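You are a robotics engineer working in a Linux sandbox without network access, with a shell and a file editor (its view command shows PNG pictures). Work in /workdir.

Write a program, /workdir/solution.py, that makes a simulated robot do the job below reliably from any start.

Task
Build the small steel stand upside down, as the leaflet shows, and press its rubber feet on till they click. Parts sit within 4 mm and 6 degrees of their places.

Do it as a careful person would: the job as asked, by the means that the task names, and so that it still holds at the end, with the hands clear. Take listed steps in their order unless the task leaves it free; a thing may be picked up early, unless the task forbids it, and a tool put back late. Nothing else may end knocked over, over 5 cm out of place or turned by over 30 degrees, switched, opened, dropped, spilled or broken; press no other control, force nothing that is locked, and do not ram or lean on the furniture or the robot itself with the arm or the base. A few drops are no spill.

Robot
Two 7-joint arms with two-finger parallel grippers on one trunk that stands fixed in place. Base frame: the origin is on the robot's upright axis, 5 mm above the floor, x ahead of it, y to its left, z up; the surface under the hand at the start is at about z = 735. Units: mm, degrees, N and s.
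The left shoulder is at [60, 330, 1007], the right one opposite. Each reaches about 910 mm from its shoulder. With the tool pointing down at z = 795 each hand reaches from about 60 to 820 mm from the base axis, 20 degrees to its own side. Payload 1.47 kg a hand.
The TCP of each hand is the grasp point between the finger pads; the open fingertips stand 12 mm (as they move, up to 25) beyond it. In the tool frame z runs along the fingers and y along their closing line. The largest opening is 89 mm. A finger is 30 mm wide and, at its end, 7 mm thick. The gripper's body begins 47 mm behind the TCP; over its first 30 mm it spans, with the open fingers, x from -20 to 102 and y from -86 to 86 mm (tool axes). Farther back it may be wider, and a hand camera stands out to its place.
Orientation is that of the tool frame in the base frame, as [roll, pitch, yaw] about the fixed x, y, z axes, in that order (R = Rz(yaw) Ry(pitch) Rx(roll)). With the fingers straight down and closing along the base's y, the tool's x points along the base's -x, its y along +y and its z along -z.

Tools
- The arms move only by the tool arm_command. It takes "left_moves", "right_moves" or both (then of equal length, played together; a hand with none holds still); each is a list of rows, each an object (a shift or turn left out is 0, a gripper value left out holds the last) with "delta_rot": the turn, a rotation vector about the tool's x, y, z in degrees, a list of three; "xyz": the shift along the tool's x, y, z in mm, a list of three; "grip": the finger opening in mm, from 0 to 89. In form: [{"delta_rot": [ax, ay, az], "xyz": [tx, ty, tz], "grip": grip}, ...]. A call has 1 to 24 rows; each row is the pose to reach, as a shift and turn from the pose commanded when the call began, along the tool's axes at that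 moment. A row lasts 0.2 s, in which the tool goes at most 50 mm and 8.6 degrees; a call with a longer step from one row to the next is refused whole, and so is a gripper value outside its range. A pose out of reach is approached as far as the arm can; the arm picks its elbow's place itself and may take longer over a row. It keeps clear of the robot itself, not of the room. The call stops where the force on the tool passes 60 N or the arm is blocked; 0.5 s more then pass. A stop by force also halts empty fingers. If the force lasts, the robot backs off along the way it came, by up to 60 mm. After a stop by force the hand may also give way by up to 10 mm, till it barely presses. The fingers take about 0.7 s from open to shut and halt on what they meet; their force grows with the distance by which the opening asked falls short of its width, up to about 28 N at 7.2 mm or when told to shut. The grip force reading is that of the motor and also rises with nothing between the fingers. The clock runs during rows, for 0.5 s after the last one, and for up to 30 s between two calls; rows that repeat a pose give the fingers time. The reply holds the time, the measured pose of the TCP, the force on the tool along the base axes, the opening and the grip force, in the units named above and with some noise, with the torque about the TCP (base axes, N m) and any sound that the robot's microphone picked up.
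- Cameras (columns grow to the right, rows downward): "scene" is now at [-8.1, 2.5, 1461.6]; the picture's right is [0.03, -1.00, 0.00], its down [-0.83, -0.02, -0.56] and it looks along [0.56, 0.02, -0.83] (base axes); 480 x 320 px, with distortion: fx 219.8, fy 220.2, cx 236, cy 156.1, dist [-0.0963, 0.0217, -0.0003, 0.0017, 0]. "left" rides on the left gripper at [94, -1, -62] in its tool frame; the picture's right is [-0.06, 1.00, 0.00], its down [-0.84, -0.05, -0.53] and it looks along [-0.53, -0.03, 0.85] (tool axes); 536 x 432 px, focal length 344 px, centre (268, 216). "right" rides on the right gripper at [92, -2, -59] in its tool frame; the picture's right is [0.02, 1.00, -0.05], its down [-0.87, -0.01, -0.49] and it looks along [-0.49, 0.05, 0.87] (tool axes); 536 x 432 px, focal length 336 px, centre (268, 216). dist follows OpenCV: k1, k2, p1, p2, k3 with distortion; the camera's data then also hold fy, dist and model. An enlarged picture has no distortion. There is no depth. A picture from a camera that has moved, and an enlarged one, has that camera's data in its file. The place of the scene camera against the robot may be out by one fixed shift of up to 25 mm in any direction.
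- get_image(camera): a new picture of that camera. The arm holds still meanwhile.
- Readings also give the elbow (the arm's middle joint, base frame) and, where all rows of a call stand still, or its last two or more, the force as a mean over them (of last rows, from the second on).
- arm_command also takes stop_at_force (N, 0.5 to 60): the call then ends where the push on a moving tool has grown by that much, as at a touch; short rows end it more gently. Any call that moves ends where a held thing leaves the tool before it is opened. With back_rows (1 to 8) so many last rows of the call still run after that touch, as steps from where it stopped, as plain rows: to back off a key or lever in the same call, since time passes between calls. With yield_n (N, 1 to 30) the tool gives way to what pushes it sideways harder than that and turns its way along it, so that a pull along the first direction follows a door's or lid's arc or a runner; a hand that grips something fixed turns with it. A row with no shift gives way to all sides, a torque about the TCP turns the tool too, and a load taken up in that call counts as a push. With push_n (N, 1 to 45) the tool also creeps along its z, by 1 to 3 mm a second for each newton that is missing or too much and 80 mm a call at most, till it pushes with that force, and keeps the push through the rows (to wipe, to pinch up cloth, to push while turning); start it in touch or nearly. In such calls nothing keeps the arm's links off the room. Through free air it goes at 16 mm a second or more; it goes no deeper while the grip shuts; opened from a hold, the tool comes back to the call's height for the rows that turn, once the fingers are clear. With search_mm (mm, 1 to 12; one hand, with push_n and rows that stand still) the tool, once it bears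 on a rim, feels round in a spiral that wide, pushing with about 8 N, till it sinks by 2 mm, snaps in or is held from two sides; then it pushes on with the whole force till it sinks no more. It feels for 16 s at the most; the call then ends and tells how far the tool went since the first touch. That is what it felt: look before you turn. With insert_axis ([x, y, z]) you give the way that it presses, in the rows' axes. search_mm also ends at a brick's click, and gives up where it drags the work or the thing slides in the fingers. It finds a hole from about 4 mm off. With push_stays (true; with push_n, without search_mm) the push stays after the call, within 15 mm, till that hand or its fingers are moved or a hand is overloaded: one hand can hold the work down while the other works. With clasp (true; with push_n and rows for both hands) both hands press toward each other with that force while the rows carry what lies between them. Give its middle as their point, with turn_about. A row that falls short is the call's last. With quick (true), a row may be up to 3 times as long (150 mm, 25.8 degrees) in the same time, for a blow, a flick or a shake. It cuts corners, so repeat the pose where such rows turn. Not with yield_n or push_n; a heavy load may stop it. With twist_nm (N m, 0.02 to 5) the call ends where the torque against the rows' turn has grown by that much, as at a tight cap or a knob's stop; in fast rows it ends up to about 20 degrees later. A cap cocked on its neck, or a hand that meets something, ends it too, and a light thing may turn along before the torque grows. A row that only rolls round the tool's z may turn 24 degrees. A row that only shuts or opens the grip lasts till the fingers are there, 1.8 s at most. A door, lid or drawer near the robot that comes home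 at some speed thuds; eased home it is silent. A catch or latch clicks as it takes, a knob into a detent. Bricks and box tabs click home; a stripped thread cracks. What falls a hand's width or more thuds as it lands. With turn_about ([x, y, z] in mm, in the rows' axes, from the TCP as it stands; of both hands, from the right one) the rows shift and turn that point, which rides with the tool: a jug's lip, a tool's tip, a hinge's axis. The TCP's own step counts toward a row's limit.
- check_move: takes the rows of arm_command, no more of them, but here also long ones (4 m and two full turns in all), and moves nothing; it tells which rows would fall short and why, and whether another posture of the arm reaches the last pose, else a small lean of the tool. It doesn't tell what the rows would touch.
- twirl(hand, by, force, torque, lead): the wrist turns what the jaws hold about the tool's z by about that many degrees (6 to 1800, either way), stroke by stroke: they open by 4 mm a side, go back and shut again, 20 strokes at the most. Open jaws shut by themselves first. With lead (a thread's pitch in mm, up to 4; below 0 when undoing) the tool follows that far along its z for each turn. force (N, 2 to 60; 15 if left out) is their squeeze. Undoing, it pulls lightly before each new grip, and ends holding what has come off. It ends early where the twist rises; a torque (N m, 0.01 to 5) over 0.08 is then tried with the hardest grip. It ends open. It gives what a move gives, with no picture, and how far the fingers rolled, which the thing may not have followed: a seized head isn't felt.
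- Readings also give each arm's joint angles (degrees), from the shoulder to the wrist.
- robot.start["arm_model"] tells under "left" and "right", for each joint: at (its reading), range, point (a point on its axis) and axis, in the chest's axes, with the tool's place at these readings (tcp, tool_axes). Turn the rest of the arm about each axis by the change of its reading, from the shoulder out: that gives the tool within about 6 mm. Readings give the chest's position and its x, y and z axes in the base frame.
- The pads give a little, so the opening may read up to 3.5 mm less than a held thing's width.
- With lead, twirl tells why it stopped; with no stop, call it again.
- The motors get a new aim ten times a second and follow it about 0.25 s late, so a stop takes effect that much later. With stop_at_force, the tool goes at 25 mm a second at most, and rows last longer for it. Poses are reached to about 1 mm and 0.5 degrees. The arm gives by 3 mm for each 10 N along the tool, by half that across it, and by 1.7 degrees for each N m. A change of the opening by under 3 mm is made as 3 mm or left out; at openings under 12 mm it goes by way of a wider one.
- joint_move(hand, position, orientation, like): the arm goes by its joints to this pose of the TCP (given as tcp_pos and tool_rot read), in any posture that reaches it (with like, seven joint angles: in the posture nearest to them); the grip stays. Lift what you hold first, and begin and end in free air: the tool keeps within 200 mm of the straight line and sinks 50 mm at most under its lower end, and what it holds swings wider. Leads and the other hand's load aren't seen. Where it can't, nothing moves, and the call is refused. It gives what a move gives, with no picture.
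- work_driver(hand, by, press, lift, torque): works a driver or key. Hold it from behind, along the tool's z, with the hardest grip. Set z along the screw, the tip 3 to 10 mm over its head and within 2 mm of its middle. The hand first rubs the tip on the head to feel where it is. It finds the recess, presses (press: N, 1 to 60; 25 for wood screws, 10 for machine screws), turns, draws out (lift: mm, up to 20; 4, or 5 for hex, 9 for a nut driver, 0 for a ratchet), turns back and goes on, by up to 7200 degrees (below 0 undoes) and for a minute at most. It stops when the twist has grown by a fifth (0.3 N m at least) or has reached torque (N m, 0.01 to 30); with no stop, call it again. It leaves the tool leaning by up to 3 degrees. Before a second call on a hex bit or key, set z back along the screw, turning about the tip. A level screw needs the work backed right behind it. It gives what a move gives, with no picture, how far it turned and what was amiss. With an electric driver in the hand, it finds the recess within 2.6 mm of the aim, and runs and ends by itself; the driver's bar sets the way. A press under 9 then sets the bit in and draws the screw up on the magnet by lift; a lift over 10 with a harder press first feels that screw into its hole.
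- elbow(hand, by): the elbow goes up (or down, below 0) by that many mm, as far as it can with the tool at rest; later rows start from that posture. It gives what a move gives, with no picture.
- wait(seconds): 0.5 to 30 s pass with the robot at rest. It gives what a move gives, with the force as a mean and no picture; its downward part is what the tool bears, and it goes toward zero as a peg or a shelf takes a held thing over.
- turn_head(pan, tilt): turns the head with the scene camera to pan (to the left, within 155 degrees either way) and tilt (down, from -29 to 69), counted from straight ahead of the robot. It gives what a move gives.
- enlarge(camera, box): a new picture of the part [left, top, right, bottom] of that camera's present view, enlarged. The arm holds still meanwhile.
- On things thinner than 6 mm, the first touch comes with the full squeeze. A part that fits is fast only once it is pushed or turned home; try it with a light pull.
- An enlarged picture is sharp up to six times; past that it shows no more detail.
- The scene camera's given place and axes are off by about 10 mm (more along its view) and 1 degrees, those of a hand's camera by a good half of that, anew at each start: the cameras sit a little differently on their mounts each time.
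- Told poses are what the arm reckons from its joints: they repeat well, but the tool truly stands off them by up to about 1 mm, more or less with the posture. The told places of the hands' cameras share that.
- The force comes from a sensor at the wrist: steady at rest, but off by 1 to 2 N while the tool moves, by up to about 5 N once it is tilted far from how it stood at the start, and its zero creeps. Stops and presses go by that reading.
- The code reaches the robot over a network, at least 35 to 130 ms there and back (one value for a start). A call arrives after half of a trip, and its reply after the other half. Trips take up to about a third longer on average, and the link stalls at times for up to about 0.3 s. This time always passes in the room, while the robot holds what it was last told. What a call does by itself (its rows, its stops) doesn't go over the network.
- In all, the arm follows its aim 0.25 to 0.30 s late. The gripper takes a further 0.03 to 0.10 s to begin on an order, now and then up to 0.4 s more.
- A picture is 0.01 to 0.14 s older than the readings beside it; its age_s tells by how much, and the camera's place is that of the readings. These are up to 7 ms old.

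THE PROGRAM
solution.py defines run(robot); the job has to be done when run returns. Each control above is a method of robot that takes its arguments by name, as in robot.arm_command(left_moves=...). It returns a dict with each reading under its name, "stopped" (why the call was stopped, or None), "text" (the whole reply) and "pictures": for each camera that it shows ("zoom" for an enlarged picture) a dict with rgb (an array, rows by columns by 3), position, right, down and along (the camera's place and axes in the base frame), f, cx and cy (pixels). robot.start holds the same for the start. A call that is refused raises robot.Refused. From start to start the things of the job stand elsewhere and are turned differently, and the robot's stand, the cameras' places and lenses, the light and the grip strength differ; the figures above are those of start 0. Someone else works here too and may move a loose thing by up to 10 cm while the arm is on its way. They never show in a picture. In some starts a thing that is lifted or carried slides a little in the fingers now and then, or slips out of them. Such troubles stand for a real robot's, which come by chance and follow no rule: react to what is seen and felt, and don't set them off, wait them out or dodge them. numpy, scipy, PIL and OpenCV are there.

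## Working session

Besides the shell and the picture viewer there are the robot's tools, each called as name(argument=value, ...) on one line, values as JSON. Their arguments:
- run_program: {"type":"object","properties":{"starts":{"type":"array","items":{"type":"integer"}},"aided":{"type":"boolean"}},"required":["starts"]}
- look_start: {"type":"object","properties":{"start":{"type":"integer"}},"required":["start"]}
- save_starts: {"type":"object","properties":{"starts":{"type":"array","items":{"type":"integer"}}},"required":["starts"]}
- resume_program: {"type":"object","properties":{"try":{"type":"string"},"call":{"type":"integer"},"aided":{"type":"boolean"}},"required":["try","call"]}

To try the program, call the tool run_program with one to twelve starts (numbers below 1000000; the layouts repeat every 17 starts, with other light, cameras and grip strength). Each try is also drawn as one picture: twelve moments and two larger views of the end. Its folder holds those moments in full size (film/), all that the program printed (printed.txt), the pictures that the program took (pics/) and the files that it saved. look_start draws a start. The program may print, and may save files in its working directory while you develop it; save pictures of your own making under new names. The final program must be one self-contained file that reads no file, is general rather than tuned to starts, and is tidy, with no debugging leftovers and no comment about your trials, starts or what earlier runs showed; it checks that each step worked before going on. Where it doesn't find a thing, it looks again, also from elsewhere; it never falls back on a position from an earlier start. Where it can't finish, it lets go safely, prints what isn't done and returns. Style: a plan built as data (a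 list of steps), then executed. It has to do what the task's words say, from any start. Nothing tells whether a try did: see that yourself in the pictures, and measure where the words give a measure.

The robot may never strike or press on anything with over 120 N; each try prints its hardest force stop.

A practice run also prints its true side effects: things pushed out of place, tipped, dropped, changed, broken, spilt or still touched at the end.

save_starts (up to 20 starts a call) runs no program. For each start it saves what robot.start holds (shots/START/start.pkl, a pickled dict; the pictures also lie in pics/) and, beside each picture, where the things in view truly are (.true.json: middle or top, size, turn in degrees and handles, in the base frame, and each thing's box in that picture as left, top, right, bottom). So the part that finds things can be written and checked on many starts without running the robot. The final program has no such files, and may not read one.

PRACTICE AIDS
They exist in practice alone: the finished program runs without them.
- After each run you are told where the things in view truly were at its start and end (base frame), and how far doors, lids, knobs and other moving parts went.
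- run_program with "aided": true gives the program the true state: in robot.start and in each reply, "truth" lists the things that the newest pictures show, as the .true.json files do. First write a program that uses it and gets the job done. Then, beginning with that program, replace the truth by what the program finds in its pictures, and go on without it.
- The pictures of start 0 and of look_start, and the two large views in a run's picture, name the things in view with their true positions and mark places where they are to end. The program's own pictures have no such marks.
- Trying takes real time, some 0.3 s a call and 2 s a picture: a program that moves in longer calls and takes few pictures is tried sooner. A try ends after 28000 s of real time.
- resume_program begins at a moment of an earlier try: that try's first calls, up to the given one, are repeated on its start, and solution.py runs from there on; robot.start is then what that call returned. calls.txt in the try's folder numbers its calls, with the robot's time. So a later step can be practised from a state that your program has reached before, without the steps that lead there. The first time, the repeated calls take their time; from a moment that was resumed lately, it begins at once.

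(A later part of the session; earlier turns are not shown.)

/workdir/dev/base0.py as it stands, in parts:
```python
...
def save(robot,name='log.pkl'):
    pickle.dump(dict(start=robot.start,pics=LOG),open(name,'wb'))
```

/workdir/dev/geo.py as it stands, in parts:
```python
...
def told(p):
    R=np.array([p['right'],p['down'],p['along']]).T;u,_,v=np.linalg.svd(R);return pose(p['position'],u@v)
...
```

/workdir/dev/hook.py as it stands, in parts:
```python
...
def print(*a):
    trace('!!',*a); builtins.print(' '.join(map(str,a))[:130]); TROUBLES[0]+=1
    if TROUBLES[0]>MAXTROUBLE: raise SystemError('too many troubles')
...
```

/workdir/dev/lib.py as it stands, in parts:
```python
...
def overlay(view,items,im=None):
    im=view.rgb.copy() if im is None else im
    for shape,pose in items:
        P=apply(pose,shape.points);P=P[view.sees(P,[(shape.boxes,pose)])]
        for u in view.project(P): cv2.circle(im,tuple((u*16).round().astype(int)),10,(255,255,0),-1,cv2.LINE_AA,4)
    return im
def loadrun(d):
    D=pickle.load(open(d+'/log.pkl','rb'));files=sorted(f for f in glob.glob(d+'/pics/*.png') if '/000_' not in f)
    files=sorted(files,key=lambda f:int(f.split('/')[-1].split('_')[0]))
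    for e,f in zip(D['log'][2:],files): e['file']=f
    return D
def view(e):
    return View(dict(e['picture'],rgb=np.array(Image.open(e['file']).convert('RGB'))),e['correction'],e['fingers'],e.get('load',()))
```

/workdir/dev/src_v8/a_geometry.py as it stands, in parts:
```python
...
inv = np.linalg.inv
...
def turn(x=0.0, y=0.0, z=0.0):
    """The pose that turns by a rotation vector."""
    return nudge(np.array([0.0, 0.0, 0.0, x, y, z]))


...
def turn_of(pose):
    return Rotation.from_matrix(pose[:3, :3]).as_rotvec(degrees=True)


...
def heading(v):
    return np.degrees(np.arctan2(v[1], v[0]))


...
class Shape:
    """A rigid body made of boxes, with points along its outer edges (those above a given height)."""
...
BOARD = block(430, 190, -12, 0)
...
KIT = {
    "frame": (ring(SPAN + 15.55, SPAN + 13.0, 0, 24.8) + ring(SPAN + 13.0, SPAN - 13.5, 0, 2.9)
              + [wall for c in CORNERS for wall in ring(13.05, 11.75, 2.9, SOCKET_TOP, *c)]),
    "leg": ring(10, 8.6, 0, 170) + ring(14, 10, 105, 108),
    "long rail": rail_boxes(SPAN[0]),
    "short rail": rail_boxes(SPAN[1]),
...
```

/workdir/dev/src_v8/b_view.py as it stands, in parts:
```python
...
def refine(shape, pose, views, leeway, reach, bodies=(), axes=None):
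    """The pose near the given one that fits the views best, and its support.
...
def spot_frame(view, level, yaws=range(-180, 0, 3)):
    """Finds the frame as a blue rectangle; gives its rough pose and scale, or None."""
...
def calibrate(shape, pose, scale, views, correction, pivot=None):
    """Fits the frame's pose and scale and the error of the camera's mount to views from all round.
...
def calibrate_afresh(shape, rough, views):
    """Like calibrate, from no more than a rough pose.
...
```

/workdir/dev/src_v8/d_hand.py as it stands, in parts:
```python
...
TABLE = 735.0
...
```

```bash
cd /workdir/dev; cat > t36.py <<'E'
from lib import *
def calviews(run):
    D=loadrun('../runs/'+run); L=[e for e in D['log'][2:] if e['tag']=='find_frame']
    L=L[-16:]
    return D,[[view(dict(e,correction=np.eye(4))) for e in L[k:k+5]] for k in (0,8)],D['log'][2]
if __name__=='__main__':
  for run in sys.argv[1:]:
    D,VS,e0=calviews(run)
    frame=spot_frame(view(e0),TABLE-BOARD[0][2])[0]; shape=Shape(KIT['frame'],4.0)
    print('rough',frame[:3,3],heading(frame[:,0]))
    ims=[]
    for views in VS:
        frame,s,C,sup=calibrate_afresh(shape,frame,views)
        print(run,frame[:3,3],round(heading(frame[:,0]),2),round(s,4),C[:3,3],turn_of(C),round(sup,3))
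        for k in range(4):
            frame,s,C,sup=calibrate(shape,frame,s,views,C)
            print('   again',frame[:3,3],round(heading(frame[:,0]),2),round(s,4),C[:3,3],turn_of(C),round(sup,3))
E
python3 t36.py 039_start153 037_start136; sed -n 1,148p ../src/b_view.py
```

```text
rough [463.77 -43.79 747.  ] -84.0
039_start153 [463.07 -49.59 746.42] -83.78 0.9505 [ 4.88  1.92 -6.31] [-0.28 -0.68  0.  ] 0.838
   again [463.07 -49.59 746.41] -83.78 0.9507 [ 4.88  1.94 -6.39] [-0.28 -0.68  0.  ] 0.839
   again [463.07 -49.59 746.41] -83.78 0.9508 [ 4.87  1.94 -6.41] [-0.28 -0.68  0.01] 0.84
   again [463.07 -49.59 746.4 ] -83.78 0.9508 [ 4.87  1.94 -6.43] [-0.28 -0.68  0.01] 0.84
   again [463.07 -49.59 746.4 ] -83.78 0.9508 [ 4.88  1.94 -6.43] [-0.28 -0.68  0.01] 0.84
039_start153 [463.06 -48.63 747.93] -84.67 0.9485 [-1.81 -1.21 -2.37] [-0.12 -0.28  0.76] 0.805
   again [463.06 -48.64 747.93] -84.67 0.9489 [-1.81 -1.16 -2.55] [-0.11 -0.28  0.76] 0.804
   again [463.06 -48.65 747.93] -84.67 0.9491 [-1.81 -1.14 -2.62] [-0.11 -0.28  0.76] 0.804
   again [463.06 -48.65 747.92] -84.67 0.9492 [-1.82 -1.15 -2.67] [-0.11 -0.28  0.76] 0.804
   again [463.06 -48.65 747.92] -84.67 0.9493 [-1.81 -1.14 -2.68] [-0.11 -0.28  0.76] 0.804
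rough [469.72 -49.84 747.  ] -84.0
037_start136 [464.14 -48.87 748.01] -83.63 0.9405 [ 2.67 -4.7  -2.09] [-0.62 -0.89  0.64] 0.802
   again [464.14 -48.87 747.99] -83.63 0.9409 [ 2.64 -4.66 -2.22] [-0.61 -0.89  0.63] 0.804
   again [464.14 -48.87 747.98] -83.62 0.941 [ 2.63 -4.64 -2.29] [-0.61 -0.89  0.63] 0.805
   again [464.14 -48.87 747.98] -83.62 0.9411 [ 2.62 -4.63 -2.31] [-0.61 -0.88  0.63] 0.805
   again [464.14 -48.87 747.97] -83.62 0.9411 [ 2.63 -4.64 -2.31] [-0.61 -0.88  0.63] 0.805
037_start136 [464.12 -48.83 746.19] -83.21 0.9528 [-0.08 -1.48 -3.98] [ 0.08  0.26 -0.73] 0.794
   again [464.12 -48.83 746.2 ] -83.21 0.9528 [-0.06 -1.46 -3.99] [ 0.08  0.26 -0.74] 0.793
   again [464.12 -48.83 746.2 ] -83.21 0.9528 [-0.04 -1.45 -4.01] [ 0.08  0.26 -0.74] 0.792
   again [464.12 -48.83 746.2 ] -83.21 0.9528 [-0.05 -1.45 -4.  ] [ 0.08  0.26 -0.74] 0.792
   again [464.12 -48.83 746.2 ] -83.21 0.9528 [-0.05 -1.45 -4.  ] [ 0.08  0.26 -0.74] 0.793


# ---------------------------------------------------------------------------- pictures

def camera_pose(picture):
    pose = shift(*picture["position"])
    axes = np.array([picture["right"], picture["down"], picture["along"]]).T
    pose[:3, :3] = Rotation.from_matrix(axes).as_matrix()
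    return pose


def sample(image, pixels):
    pixels = pixels.astype(np.float32)
    return cv2.remap(image, pixels[..., 0], pixels[..., 1], cv2.INTER_LINEAR,
                     borderMode=cv2.BORDER_REPLICATE)


class View:
    """One picture from a hand camera, with the camera's pose, and the fingers and their load as they were."""

    DIRECTIONS = 8

    def __init__(self, picture, correction, fingers=None, load=()):
        self.rgb = np.asarray(picture["rgb"])
        self.size = np.array(self.rgb.shape[1::-1])
        self.focal = picture["f"]
        self.centre = np.array([picture["cx"], picture["cy"]]) - 0.5
        self.told = camera_pose(picture)
        self.pose = self.told @ correction
        self.fingers, self.load = fingers, load
        self.tone = cv2.GaussianBlur(16 * np.sqrt(self.rgb.astype(np.float32) + 4), (0, 0), 0.8)
        self.ridge_maps = {}

    def carried_to(self, tool):
        """The same picture of what the hand holds, as if taken with the hand at another pose."""
        view = copy.copy(self)
        view.pose, view.fingers, view.load = tool @ inv(self.fingers[1]) @ self.pose, (self.fingers[0], tool), ()
        return view

    def project(self, points, pose=None):
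        local = apply(inv(self.pose if pose is None else pose), points)
        return self.focal * local[..., :2] / np.maximum(local[..., 2:], 1) + self.centre

    def covers(self, pixels, border=3):
        return ((pixels > border) & (pixels < self.size - 1 - border)).all(-1)

    def pixel_size(self, point):
        return max(apply(inv(self.pose), point)[2], 30) / self.focal

    def on_plane(self, pixels, z):
        """Where the rays through these pixels meet the level z."""
        flat = (np.asarray(pixels) - self.centre) / self.focal
        rays = flat @ self.pose[:3, :2].T + self.pose[:3, 2]
        return self.pose[:3, 3] + rays * (z - self.pose[2, 3]) / np.minimum(rays[..., 2:], -0.05)

    def silhouette(self, bodies, grow=0):
        mask = np.zeros(self.rgb.shape[:2], np.uint8)
        for boxes, pose in bodies:
            for pixels in self.project(apply(pose, corners(boxes))):
                outline = cv2.convexHull(np.clip(pixels, -2e4, 2e4).round().astype(np.int32))
                cv2.fillConvexPoly(mask, outline, 1)
        return cv2.dilate(mask, np.ones((2 * grow + 1,) * 2, np.uint8)) > 0

    def sees(self, points, bodies):
        """Which points are in the picture and hidden neither by the bodies nor by the hand."""
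        seen = self.covers(self.project(points))
        for boxes, pose in [*bodies, self.fingers, *self.load]:
            local = inv(pose)
            seen[seen] = ~screened(boxes, apply(local, points[seen]), apply(local, self.pose[:3, 3]))
        return seen

    def colours(self):
        """For each of the kit's colours, how much each pixel looks like it (0 to 1)."""
        red, green, blue = np.log(self.tone).transpose(2, 0, 1)
        bluish, reddish = (blue - red - 0.07) / 0.06, (red - green - np.median(red - green) - 0.1) / 0.08
        dark = (np.percentile(self.tone.max(-1), 60) * 0.8 - self.tone.max(-1)) / 25
        return {name: np.clip(likeness, 0, 1).astype(np.float32) for name, likeness in (
            ("blue", bluish), ("red", reddish), ("black", np.minimum(dark, 1 - reddish)),
            ("grey", np.minimum(1 - reddish, 2.5 - bluish)))}

    def rectangles(self, size, covered):
        """How much each pixel seems to lie within a rectangle of edges of that size, in pixels."""
        reach = int(max(size))
        around = np.mgrid[-reach:reach + 1, -reach:reach + 1].T
        ridges = self.ridges(2) * ~covered

        def sides(k, length, apart):
            along, across = abs(around @ turn(z=180 * k / self.DIRECTIONS)[:2, :2]).transpose(2, 0, 1)
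            lines = (along < 0.4 * length) & (abs(across - apart / 2) < 1.5)
            return cv2.filter2D(ridges[k], cv2.CV_32F, lines / lines.sum() / 170)

        best = np.max([np.minimum(sides(k, *size), sides(k - self.DIRECTIONS // 2, *size[::-1]))
                       for k in range(self.DIRECTIONS)], 0)
        return cv2.dilate(best, (norm(around, axis=-1) < 0.2 * sum(size)).astype(np.uint8))

    def ridges(self, width):
        """For each direction: how clear an edge runs that way within width pixels (0 to 1)."""
        if width not in self.ridge_maps:
            dx, dy = (cv2.Sobel(self.tone, cv2.CV_32F, *order, scale=1 / 8) for order in ((1, 0), (0, 1)))
            doubled = ((dy - 1j * dx) ** 2).sum(-1)
            clear = np.clip((np.sqrt(abs(doubled)) - 2.5) / 6, 0, 1)
            disc = cv2.getStructuringElement(cv2.MORPH_ELLIPSE, (2 * width - 1,) * 2)
            layers = []
            for k in range(self.DIRECTIONS):
                match = np.clip(3 * np.cos(np.angle(doubled) - 2 * np.pi * k / self.DIRECTIONS) - 1.6, 0, 1)
                layers.append(cv2.GaussianBlur(cv2.dilate(clear * match, disc), (0, 0), 0.5 * width))
            self.ridge_maps[width] = (255 * np.array(layers)).astype(np.uint8)
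        return self.ridge_maps[width]

    def edges_near(self, points, ways, reach):
        """Looks across model edges, up to reach mm, for the edges in the picture.

        Gives the pixels found, the normals that were followed, and where there was an edge.
        """
        pixels = self.project(points)
        along = unit(self.project(points + 0.1 * ways) - pixels)
        normals = along[:, ::-1] * (1, -1)
        reach = max(1.5, reach / self.pixel_size(points.mean(0)))
        steps = np.arange(-int(reach) - 2, int(reach) + 3)
        line = pixels[:, None] + steps[:, None] * normals[:, None]
        strips = [sample(self.tone, line + aside * along[:, None]) for aside in (-2, 0, 2)]
        profile = sum(strips) / 3
        slope = norm(profile[:, 2:] - profile[:, :-2], axis=-1) / 2
        askew = norm(strips[2] - strips[0], axis=-1)[:, 2:-2] / 4
        before, here, after, steps = slope[:, :-2], slope[:, 1:-1], slope[:, 2:], steps[2:-2]
        peak = (here >= before) & (here > after) & (here > 3.0) & (here > 2 * askew)
        merit = peak * np.minimum(here, 15) * np.exp(-1.5 * (steps / reach) ** 2)
        best = np.arange(len(points)), merit.argmax(1)
        bend = np.minimum(before[best] - 2 * here[best] + after[best], -1e-6)
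        offset = steps[best[1]] + 0.5 * (before[best] - after[best]) / bend
        return pixels + offset[:, None] * normals, normals, peak[best]


def fit_edges(shape, views, model, leeway, reaches, bodies=()):
    """Finds the numbers for which a shape's edges lie on those in the views.

    model(numbers) gives the shape's pose and the cameras' poses; leeway is how far each number
    is expected to be from 0. Gives the numbers and how well the views support them (0 to 1).
    """
    leeway, views = np.asarray(leeway, float), [copy.copy(view) for view in views]
    free = np.eye(len(leeway))
    x = np.zeros(len(leeway))
    for stage, reach in enumerate(reaches):
        pose, cameras = model(x * leeway)
        points, ways = apply(pose, shape.points), shape.ways @ pose[:3, :3].T
        for view, camera in zip(views, cameras):
            view.pose = camera
```

```bash
cd /workdir/dev; cat > t37.py <<'E'
from t36 import *
run=sys.argv[1]
D,VS,e0=calviews(run)
frame=spot_frame(view(e0),TABLE-BOARD[0][2])[0]; shape=Shape(KIT['frame'],4.0)
for views in VS:
    frame,s,C,sup=calibrate_afresh(shape,frame,views)
    print(run,frame[:3,3],round(heading(frame[:,0]),2),round(s,4),C[:3,3],turn_of(C),round(sup,3))
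    for dy in (-2,-1.3,-0.7,0.7,1.3,2):
        M=frame@turn(z=dy)@inv(frame); v=views[2]
        f2,s2,C2=M@frame,s,inv(v.told)@M@v.told@C
        for k in range(2): f2,s2,C2,sup=calibrate(shape,f2,s2,views,C2)
        print('   ',dy,f2[:3,3],round(heading(f2[:,0]),2),round(s2,4),C2[:3,3],turn_of(C2),round(sup,3))
    sh=Shape(np.array(KIT['frame'])*s,4.0); ims=[]
    for v in views:
        v.pose=v.told@C
        p,su=refine(sh,frame,[v],[3,3,3,1,1,2],1.8)
        print('  view',(inv(frame)@p)[:3,3],turn_of(inv(frame)@p),round(su,2))
        ims.append(overlay(v,[(sh,frame)]))
Image.fromarray(np.vstack([np.hstack(ims[:3]),np.hstack(ims[3:]+[ims[0]*0])])).save('/tmp/m.png')
E
python3 t37.py 039_start153
```

```text
039_start153 [463.07 -49.59 746.42] -83.78 0.9505 [ 4.88  1.92 -6.31] [-0.28 -0.68  0.  ] 0.838
    -2 [463.07 -49.59 746.41] -83.78 0.9508 [ 4.88  1.94 -6.41] [-0.28 -0.68  0.01] 0.839
    -1.3 [463.07 -49.59 746.41] -83.78 0.9508 [ 4.88  1.94 -6.4 ] [-0.28 -0.68  0.01] 0.839
    -0.7 [463.07 -49.59 746.41] -83.78 0.9508 [ 4.87  1.94 -6.41] [-0.28 -0.68  0.01] 0.839
    0.7 [463.07 -49.59 746.41] -83.78 0.9508 [ 4.87  1.95 -6.42] [-0.28 -0.68  0.01] 0.839
    1.3 [463.07 -49.59 746.41] -83.78 0.9508 [ 4.88  1.94 -6.42] [-0.28 -0.68  0.01] 0.839
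    2 [463.07 -49.59 746.41] -83.78 0.9508 [ 4.87  1.94 -6.41] [-0.28 -0.68  0.01] 0.839
  view [-0.05 -0.07  0.17] [ 0.    0.06 -0.01] 0.84
  view [0.01 0.01 0.1 ] [-0.35 -0.09  0.05] 0.87
  view [ 0.01 -0.06  0.15] [-0.42 -0.11 -0.01] 0.76
  view [-0.1  -0.23 -0.38] [-0.08  0.12 -0.03] 0.82
  view [ 0.05  0.04 -0.1 ] [-0.21 -0.06 -0.01] 0.83
039_start153 [463.06 -48.63 747.93] -84.67 0.9486 [-1.8  -1.2  -2.38] [-0.12 -0.28  0.76] 0.804
    -2 [463.06 -48.64 747.92] -84.68 0.9492 [-1.82 -1.16 -2.63] [-0.11 -0.28  0.77] 0.803
    -1.3 [463.06 -48.65 747.92] -84.67 0.9492 [-1.82 -1.15 -2.64] [-0.11 -0.28  0.76] 0.803
    -0.7 [463.06 -48.64 747.92] -84.67 0.9491 [-1.82 -1.15 -2.63] [-0.11 -0.28  0.77] 0.803
    0.7 [463.06 -48.65 747.93] -84.67 0.9492 [-1.82 -1.15 -2.64] [-0.11 -0.28  0.76] 0.804
    1.3 [463.06 -48.65 747.92] -84.67 0.9491 [-1.81 -1.16 -2.62] [-0.11 -0.28  0.76] 0.804
    2 [463.06 -48.65 747.93] -84.67 0.9492 [-1.82 -1.15 -2.63] [-0.11 -0.28  0.76] 0.804
  view [0.09 0.07 0.16] [ 0.07  0.14 -0.02] 0.85
  view [-0.15 -0.04 -0.45] [-0.31 -0.24  0.05] 0.84
  view [ 0.54 -0.2  -0.25] [-0.4   0.18 -0.01] 0.78
  view [-0.13 -0.01 -0.18] [ 0.01 -0.04  0.03] 0.82
  view [-0.1  -0.06 -0.01] [-0.46  0.1   0.03] 0.79
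```

```bash
cd /workdir; cat runs/038_start152/printed.txt; cat runs/038_start158/printed.txt; head -5 runs/038_start152/calls.txt | cut -c1-200; grep -n -i "stop" runs/038_start152/calls.txt | cut -c1-200 | head -40
```

```text
fit short rail 1: the fingers met something on their way to the short rail
fit short rail 1: a part was not where it had been
fit short rail 1: the fingers met something on their way to the short rail
fit short rail 1: the fingers met something on their way to the short rail
The stand is built and its feet are pressed on.
fit short rail 2: the fingers did not close on the short rail
fit short rail 2: a part was not where it had been
The stand is built and its feet are pressed on.
1 1.5 s elbow
2 4.2 s arm_command
3 7.0 s arm_command
4 8.4 s arm_command
5 11.2 s arm_command
```

```bash
cd /workdir; sed -n 1,237p src/d_hand.py
```

```text
# ---------------------------------------------------------------------------- the hands

PAD, TIP = 13.0, 25.0
WIDE_OPEN = 85.0
TABLE = 735.0


class Trouble(Exception):
    """A step did not go as it should."""


class FellShort(Trouble):
    """The arm did not get all the way."""


class NotSeen(Trouble):
    """The pictures don't show the part in the fingers."""


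def fingertip(opening):
    """How far the fingertips stand beyond the TCP: they swing on links 55 mm long."""
    return np.sqrt(55.0 ** 2 - (opening / 2 - 9) ** 2) - 30


def hand_boxes(opening):
    """The hand in the tool's axes; the first two boxes are the fingertips."""
    half, tip = opening / 2, fingertip(opening)
    fingers = [box(-15, 15, s * half, s * (half + thick), tip - back, tip - front)
               for thick, front, back in ((7, 0, 13), (12, 13, 42), (30, 42, 62), (45, 62, 100)) for s in SIGNS]
    body = [block(20, 50, -77, -47), block(38, 52, -150, -77), box(-58, -38, -18, 18, -118, -78),
            block(46, 50, -300, -150)]
    camera = [box(68, 115, -17, 17, -95, -52), box(38, 105, -8, 8, -122, -85)]
    return np.array(fingers + body + camera)


def fingertips(opening):
    """The two pads and the ends of the fingers, as the camera sees them."""
    half, tip = opening / 2, fingertip(opening)
    return Shape([box(-wide, wide, s * (half + inner), s * (half + outer), tip - 25, tip - short) for s in SIGNS
                  for wide, inner, outer, short in ((14.7, 0, 2, 0.5), (15.5, 2, 7, 0))], 1.5, above=tip - 14)


class HeldShape(Shape):
    """A shape between the pads. Its edges that touch them can't be told from theirs, and are left out."""

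    def __init__(self, shape, within):
        super().__init__(shape.boxes, np.clip(shape.radius / 25, 1.2, 2.5))
        x, _, z = apply(within, self.points).T
        free = (abs(x) > 16) | (z > TIP + 0.5) | (abs(self.points[:, 1]) < self.boxes[0, 1, 1] - 0.1)
        self.points, self.ways = self.points[free], self.ways[free]

    @staticmethod
    def support(hits, tries):
        """Often only one direction of edge is in view, so all of them count."""
        weights = 1 / np.sqrt(tries + 1)
        return hits @ weights / (tries @ weights + 0.5)


def swing(pose):
    """The turn that takes straight down to the tool's z, and the yaw that is left after it."""
    tilt = unit(np.cross(-UP, pose[:3, 2])) * angle(-UP, pose[:3, 2])
    return tilt, heading((turn(*-tilt) @ pose)[:, 0])


class Hand:
    """One arm with its gripper and camera. Every move starts from the measured pose."""

    def __init__(self, robot, side):
        self.robot, self.side = robot, side
        self.sign = 1 if side == "left" else -1
        self.sounds = []
        self.ceiling = lambda points: TABLE + TALLEST + 20
        self.beyond_board = lambda point: (abs(point[1]) - BOARD[1][0], 0)
        self.load, self.within = None, None
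        joints = np.array(robot.start["arm_model"][side]["point"])
        self.shoulder = robot.start["chest position"] + joints[1]
        self.upper_arm, self.forearm = norm(joints[3] - joints[1]), norm(joints[4] - joints[3])
        self.read(robot.start)
        self.correction = np.eye(4)
        self.lens = View(robot.start["pictures"][side], self.correction)
        self.told_mount = inv(self.pose) @ self.lens.told

    @property
    def mount(self):
        return self.told_mount @ self.correction

    def read(self, reply):
        self.pose, self.angles = shift(*reply[f"{self.side}_tcp_pos"]), list(reply[f"{self.side}_tool_rot"])
        self.pose[:3, :3] = Rotation.from_euler("xyz", self.angles, degrees=True).as_matrix()
        self.opening = reply[f"{self.side}_opening"]
        self.squeezing = reply[f"{self.side}_grasp_force"] > 8 or self.opening < 5
        self.force = np.array(reply[f"{self.side}_wrist_force"])
        self.elbow = np.array(reply[f"{self.side}_elbow"])
        self.joints = np.array(reply[f"{self.side}_joint angles"])
        self.sounds += [line for line in reply["text"].splitlines() if line.startswith("heard")]
        if self.load:
            self.load.pose = self.pose @ self.within

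    def heard_click(self):
        return any("snap" in sound or "click" in sound for sound in self.sounds)

    def hold(self, part, within):
        self.load, self.within = part, within
        part.pose = self.pose @ within

    def command(self, rows, **options):
        reply = self.robot.arm_command(**{f"{self.side}_moves": rows}, **options)
        self.read(reply)
        return reply["stopped"]

    def posture(self, pose):
        """With the elbow up: the wrist's place and the angles of its joints (twist, bend, roll)."""
        z = pose[:3, 2]
        offset = unit((pose[:3, 3] - self.shoulder) * (1, 1, 0))
        for _ in range(3):
            wrist = pose[:3, 3] - 247 * z - 76 * offset
            out = wrist - self.shoulder
            cosine = (out @ out + self.forearm ** 2 - self.upper_arm ** 2) / (2 * norm(out) * self.forearm)
            slope = np.arcsin(out[2] / norm(out)) - np.arccos(np.clip(cosine, -1, 1)) - np.radians(12.7)
            forearm = unit(out * (1, 1, 0)) * np.cos(slope) + UP * np.sin(slope)
            offset = unit(forearm - (forearm @ z) * z)
        twist = angle(np.cross(forearm, z), np.cross(UP, out))
        return wrist, twist, angle(forearm, z), heading(offset @ pose[:3, :2])

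    def strain(self, pose):
        """How awkward a pose is: about 0 if easy, infinite if out of range or too near the trunk or the other hand."""
        wrist, twist, bend, roll = self.posture(pose)
        reach = norm(wrist - self.shoulder)
        across = (-self.sign * apply(pose, [(0, 0, 0), (50, 0, -75), (0, 0, -290)])[:, 1]).max()
        forearm = wrist + np.outer((0, 0.2, 0.4), self.shoulder + 250 * UP - wrist) - self.shoulder * UP
        from_trunk = norm(np.maximum(forearm, (-np.inf, -np.inf, 0)), axis=1).min()
        shares = np.clip([(reach - 540) / 95, (370 - reach) / 190, (40 - bend) / 24, (bend - 115) / 35,
                          (twist - 50) / 65, (abs(roll) - 70) / 85, (self.beyond_board(wrist)[0] - 30) / 120,
                          (across - 50) / 170, (180 - from_trunk) / 70], 0, None)
        return shares @ shares if shares.max() < 1 else np.inf

    def yaw_change(self, target):
        """The turn to the target, the way round that the last joint allows."""
        yaws = []
        for pose, roll in (self.pose, self.sign * self.joints[6]), (target, self.posture(target)[3]):
            near = heading(pose[:3, 3] - self.shoulder) + roll
            yaws.append(near + (swing(pose)[1] - near + 180) % 360 - 180)
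        return yaws[1] - yaws[0]

    def path(self, target, stride):
        (tilt, yaw), start = swing(self.pose), self.pose[:3, 3]
        way, tilting, yawing = target[:3, 3] - start, swing(target)[0] - tilt, self.yaw_change(target)
        count = int(max(norm(way) / stride, (norm(tilting) + abs(yawing)) / 7.5)) + 1
        return [shift(*(start + u * way)) @ turn(*(tilt + u * tilting)) @ tool_down(yaw + u * yawing)
                for u in np.arange(1, count + 1) / count]

    def follow(self, path, **options):
        steps = [inv(self.pose) @ pose for pose in path]
        rows = [{"xyz": step[:3, 3].tolist(), "delta_rot": turn_of(step).tolist()} for step in steps]
        stopped = self.command(rows, **options)
        if self.load and (self.opening < 1 or "left the tool" in str(stopped)):
            raise Trouble(f"the {self.load.kind} slipped out of the fingers")
        return stopped

    def untwist(self):
        """Turns the shoulder back against the upper arm before they wind up; small steps keep the tool in place."""
        for _ in range(int(abs(self.joints[2]) // 22) if abs(self.joints[2]) > 50 else 0):
            like = self.joints + 22 * np.sign(self.joints[2]) * np.array([1, 0, -1, 0, 0, 0, 0])
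            with contextlib.suppress(self.robot.Refused):
                self.read(self.robot.joint_move(hand=self.side, position=self.pose[:3, 3].tolist(),
                                                orientation=self.angles, like=like.tolist()))

    def go(self, target, stride=40.0, high=False):
        """A straight move through free air that has to arrive; the elbow is kept from swinging out."""
        arrivals = 0
        for _ in range(30):
            if high:
                self.untwist()
            if self.sign * (self.elbow - self.shoulder)[1] > 135:
                self.read(self.robot.elbow(hand=self.side, by=120))
            path = [self.lifted(pose) if high else pose for pose in self.path(target, stride)]
            folded = any(norm(self.posture(pose)[0] - self.shoulder) < 350 for pose in path)
            rows = 23 if not high else 3 if folded else 10
            arrivals += len(path) <= rows
            stopped = self.follow((path + [target])[:rows + 1])
            if stopped:
                raise Trouble(f"the {self.side} arm {stopped}")
            if arrivals and self.near(target, 4):
                return
            if arrivals > 2:
                break
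        raise FellShort(f"the {self.side} arm fell short of its aim")

    def lifted(self, pose):
        """The pose raised until the hand and its load pass over everything on the board."""
        points = apply(pose, corners(hand_boxes(30)))
        if self.load:
            points = np.vstack([points, apply(pose @ self.within, corners(self.load.shape.hull))])
        return shift(z=max((self.ceiling(points) - points[..., 2]).max(), 0)) @ pose

    def above(self, pose):
        """The pose lifted, and tipped outward or inward if the arm needs that to get there."""
        pivot = apply(pose @ self.within, self.load.shape.middle) if self.load else pose[:3, 3]
        hinge = unit(np.cross(pivot - self.shoulder, UP))
        poses = {tip: self.lifted(shift(*pivot) @ turn(*hinge * tip) @ shift(*-pivot) @ pose)
                 for tip in (0, 6, -6, 12, -12, 20, -20, 30, -30)}
        return poses[min(poses, key=lambda tip: self.strain(poses[tip]) + abs(tip) / 8)]

    def rise(self):
        if not self.near(self.lifted(self.pose), 5):
            self.go(self.above(self.pose))

    def travel(self, target):
        """Goes up, and then across to above the target."""
        self.rise()
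        self.go(self.above(target), high=True)

    def near(self, target, distance):
        return norm(self.pose[:3, 3] - target[:3, 3]) < distance and norm(turn_of(inv(self.pose) @ target)) < 2

    def feel(self, target, stride, force):
        """A slow straight move that ends at a touch; tells whether there was one."""
        path = self.path(target, max(stride, norm(target[:3, 3] - self.pose[:3, 3]) / 21))
        return bool(self.follow((path + [target])[:24], stop_at_force=force))

    def line_up(self, target, points):
        """Comes down on the target until the given points, in the tool's axes, are right above their aims.

        The joints stick in tiny moves, so each new try starts from higher up.
        """
        for rise in 0, 6, 10, 8:
            if rise:
                self.follow([shift(z=rise) @ target] * 2)
            self.follow(self.path(target, 3)[:23] + [target])
            if norm((apply(self.pose, points) - apply(target, points))[:, :2], axis=1).max() < 0.55:
                return

    def grip(self, opening):
        self.command([{"grip": float(opening)}])
```

View /workdir/runs/038_start152/film.png

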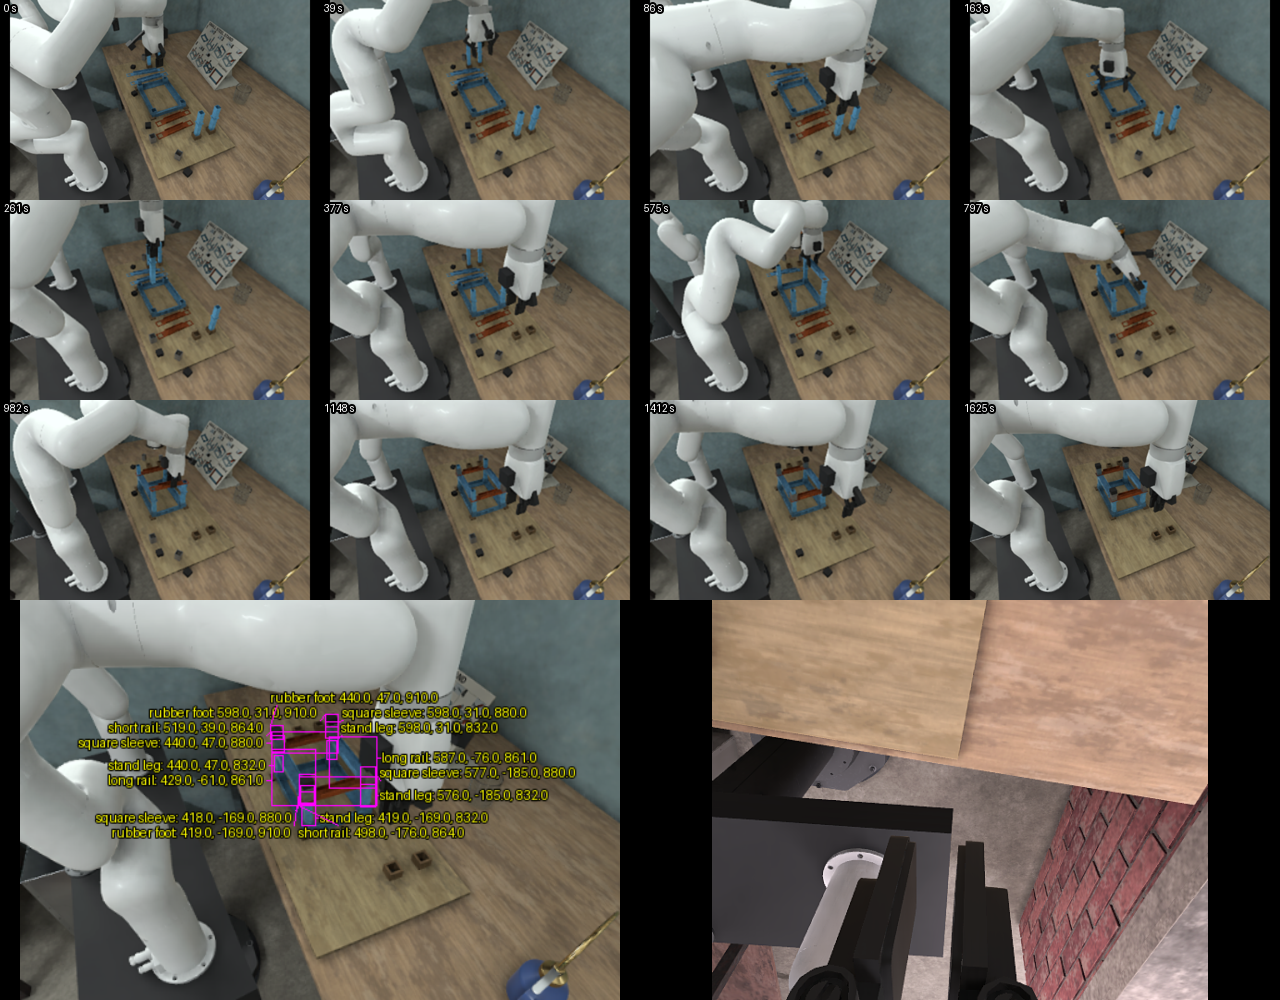

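```bash
cd /workdir; ls runs/038_start152/pics | grep png | tr '\n' ' ' | sed 's/.png//g' | cut -c1-3000; wc -l runs/038_start152/calls.txt; cat mont.py
```

```text
000_left 000_right 000_scene 009_right 013_zoom 017_zoom 020_zoom 024_zoom 027_zoom 030_zoom 032_zoom 034_zoom 043_zoom 047_zoom 051_zoom 054_zoom 057_zoom 059_zoom 061_zoom 064_zoom 068_left 070_left 072_left 075_left 077_left 079_left 082_left 084_left 092_right 096_right 098_right 1004_zoom 1014_zoom 1016_zoom 1019_zoom 101_right 1025_zoom 105_right 106_zoom 111_zoom 114_zoom 120_zoom 128_zoom 131_zoom 141_right 142_zoom 147_zoom 151_zoom 157_zoom 165_right 166_zoom 168_zoom 183_right 184_zoom 186_zoom 189_zoom 195_zoom 199_right 200_zoom 203_zoom 208_zoom 216_zoom 223_right 224_zoom 226_zoom 236_zoom 241_zoom 246_left 247_zoom 250_zoom 254_zoom 260_zoom 268_left 269_zoom 272_zoom 279_zoom 285_zoom 289_left 290_zoom 294_zoom 300_zoom 305_zoom 314_left 315_zoom 317_zoom 326_zoom 332_zoom 336_left 337_zoom 341_zoom 344_zoom 349_zoom 351_zoom 353_zoom 356_zoom 361_zoom 369_zoom 371_zoom 389_zoom 394_zoom 402_left 403_zoom 405_zoom 408_zoom 410_zoom 412_zoom 414_zoom 416_zoom 422_zoom 430_zoom 432_zoom 448_zoom 453_zoom 460_right 461_zoom 465_zoom 468_zoom 471_zoom 473_zoom 475_zoom 477_zoom 481_zoom 488_right 490_right 493_right 496_right 499_right 500_zoom 505_zoom 508_zoom 510_zoom 512_zoom 514_zoom 516_zoom 520_zoom 528_right 529_zoom 533_zoom 536_zoom 538_zoom 540_zoom 542_zoom 544_zoom 548_zoom 556_right 557_zoom 561_zoom 564_zoom 566_zoom 568_zoom 570_zoom 572_zoom 576_zoom 584_zoom 586_zoom 603_zoom 608_zoom 615_right 616_zoom 620_zoom 623_zoom 625_zoom 627_zoom 630_zoom 632_zoom 636_zoom 643_zoom 645_zoom 651_zoom 656_zoom 662_right 663_zoom 666_zoom 669_zoom 673_zoom 675_zoom 679_zoom 687_zoom 689_zoom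 692_zoom 697_zoom 703_left 704_zoom 707_zoom 711_zoom 715_zoom 717_zoom 721_zoom 728_zoom 730_zoom 733_zoom 738_zoom 742_left 743_zoom 747_zoom 753_zoom 756_zoom 758_zoom 763_zoom 771_zoom 773_zoom 778_zoom 783_zoom 793_right 794_zoom 799_zoom 802_zoom 804_zoom 806_zoom 810_zoom 817_zoom 819_zoom 824_zoom 829_zoom 833_right 834_zoom 839_zoom 845_zoom 848_zoom 850_zoom 857_zoom 867_zoom 869_zoom 877_zoom 882_zoom 889_left 890_zoom 893_zoom 896_zoom 898_zoom 900_zoom 904_zoom 911_zoom 913_zoom 918_zoom 923_zoom 932_right 933_zoom 938_zoom 941_zoom 945_zoom 947_zoom 952_zoom 960_zoom 962_zoom 965_zoom 970_zoom 979_right 980_zoom 983_zoom 987_zoom 990_zoom 992_zoom 
1005 runs/038_start152/calls.txt
import sys, numpy as np
from PIL import Image, ImageDraw
def mont(files, out, cols=2, scale=1.0, label=True):
    ims=[Image.open(f).convert('RGB') if isinstance(f,str) else Image.fromarray(f) for f in files]
    ims=[i.resize((int(i.width*scale),int(i.height*scale)),Image.LANCZOS) for i in ims]
    w=max(i.width for i in ims);h=max(i.height for i in ims)
    rows=(len(ims)+cols-1)//cols
    M=Image.new('RGB',(w*cols,h*rows))
    for k,i in enumerate(ims):
        M.paste(i,((k%cols)*w,(k//cols)*h))
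        if label: ImageDraw.Draw(M).text(((k%cols)*w+3,(k//cols)*h+3), '/'.join(files[k].split('/')[-3:]) if isinstance(files[k],str) else str(k), fill=(255,255,0))
    M.save(out)
if __name__=='__main__':
    mont(sys.argv[4:], sys.argv[1], int(sys.argv[2]), float(sys.argv[3]))
```

```bash
cd /workdir/runs/038_start152/pics; python3 /workdir/mont.py /tmp/m.png 3 0.8 460_right.png 461_zoom.png 481_zoom.png 499_right.png 500_zoom.png 520_zoom.png 528_right.png 548_zoom.png 576_zoom.png
```

```text
(no output)
```

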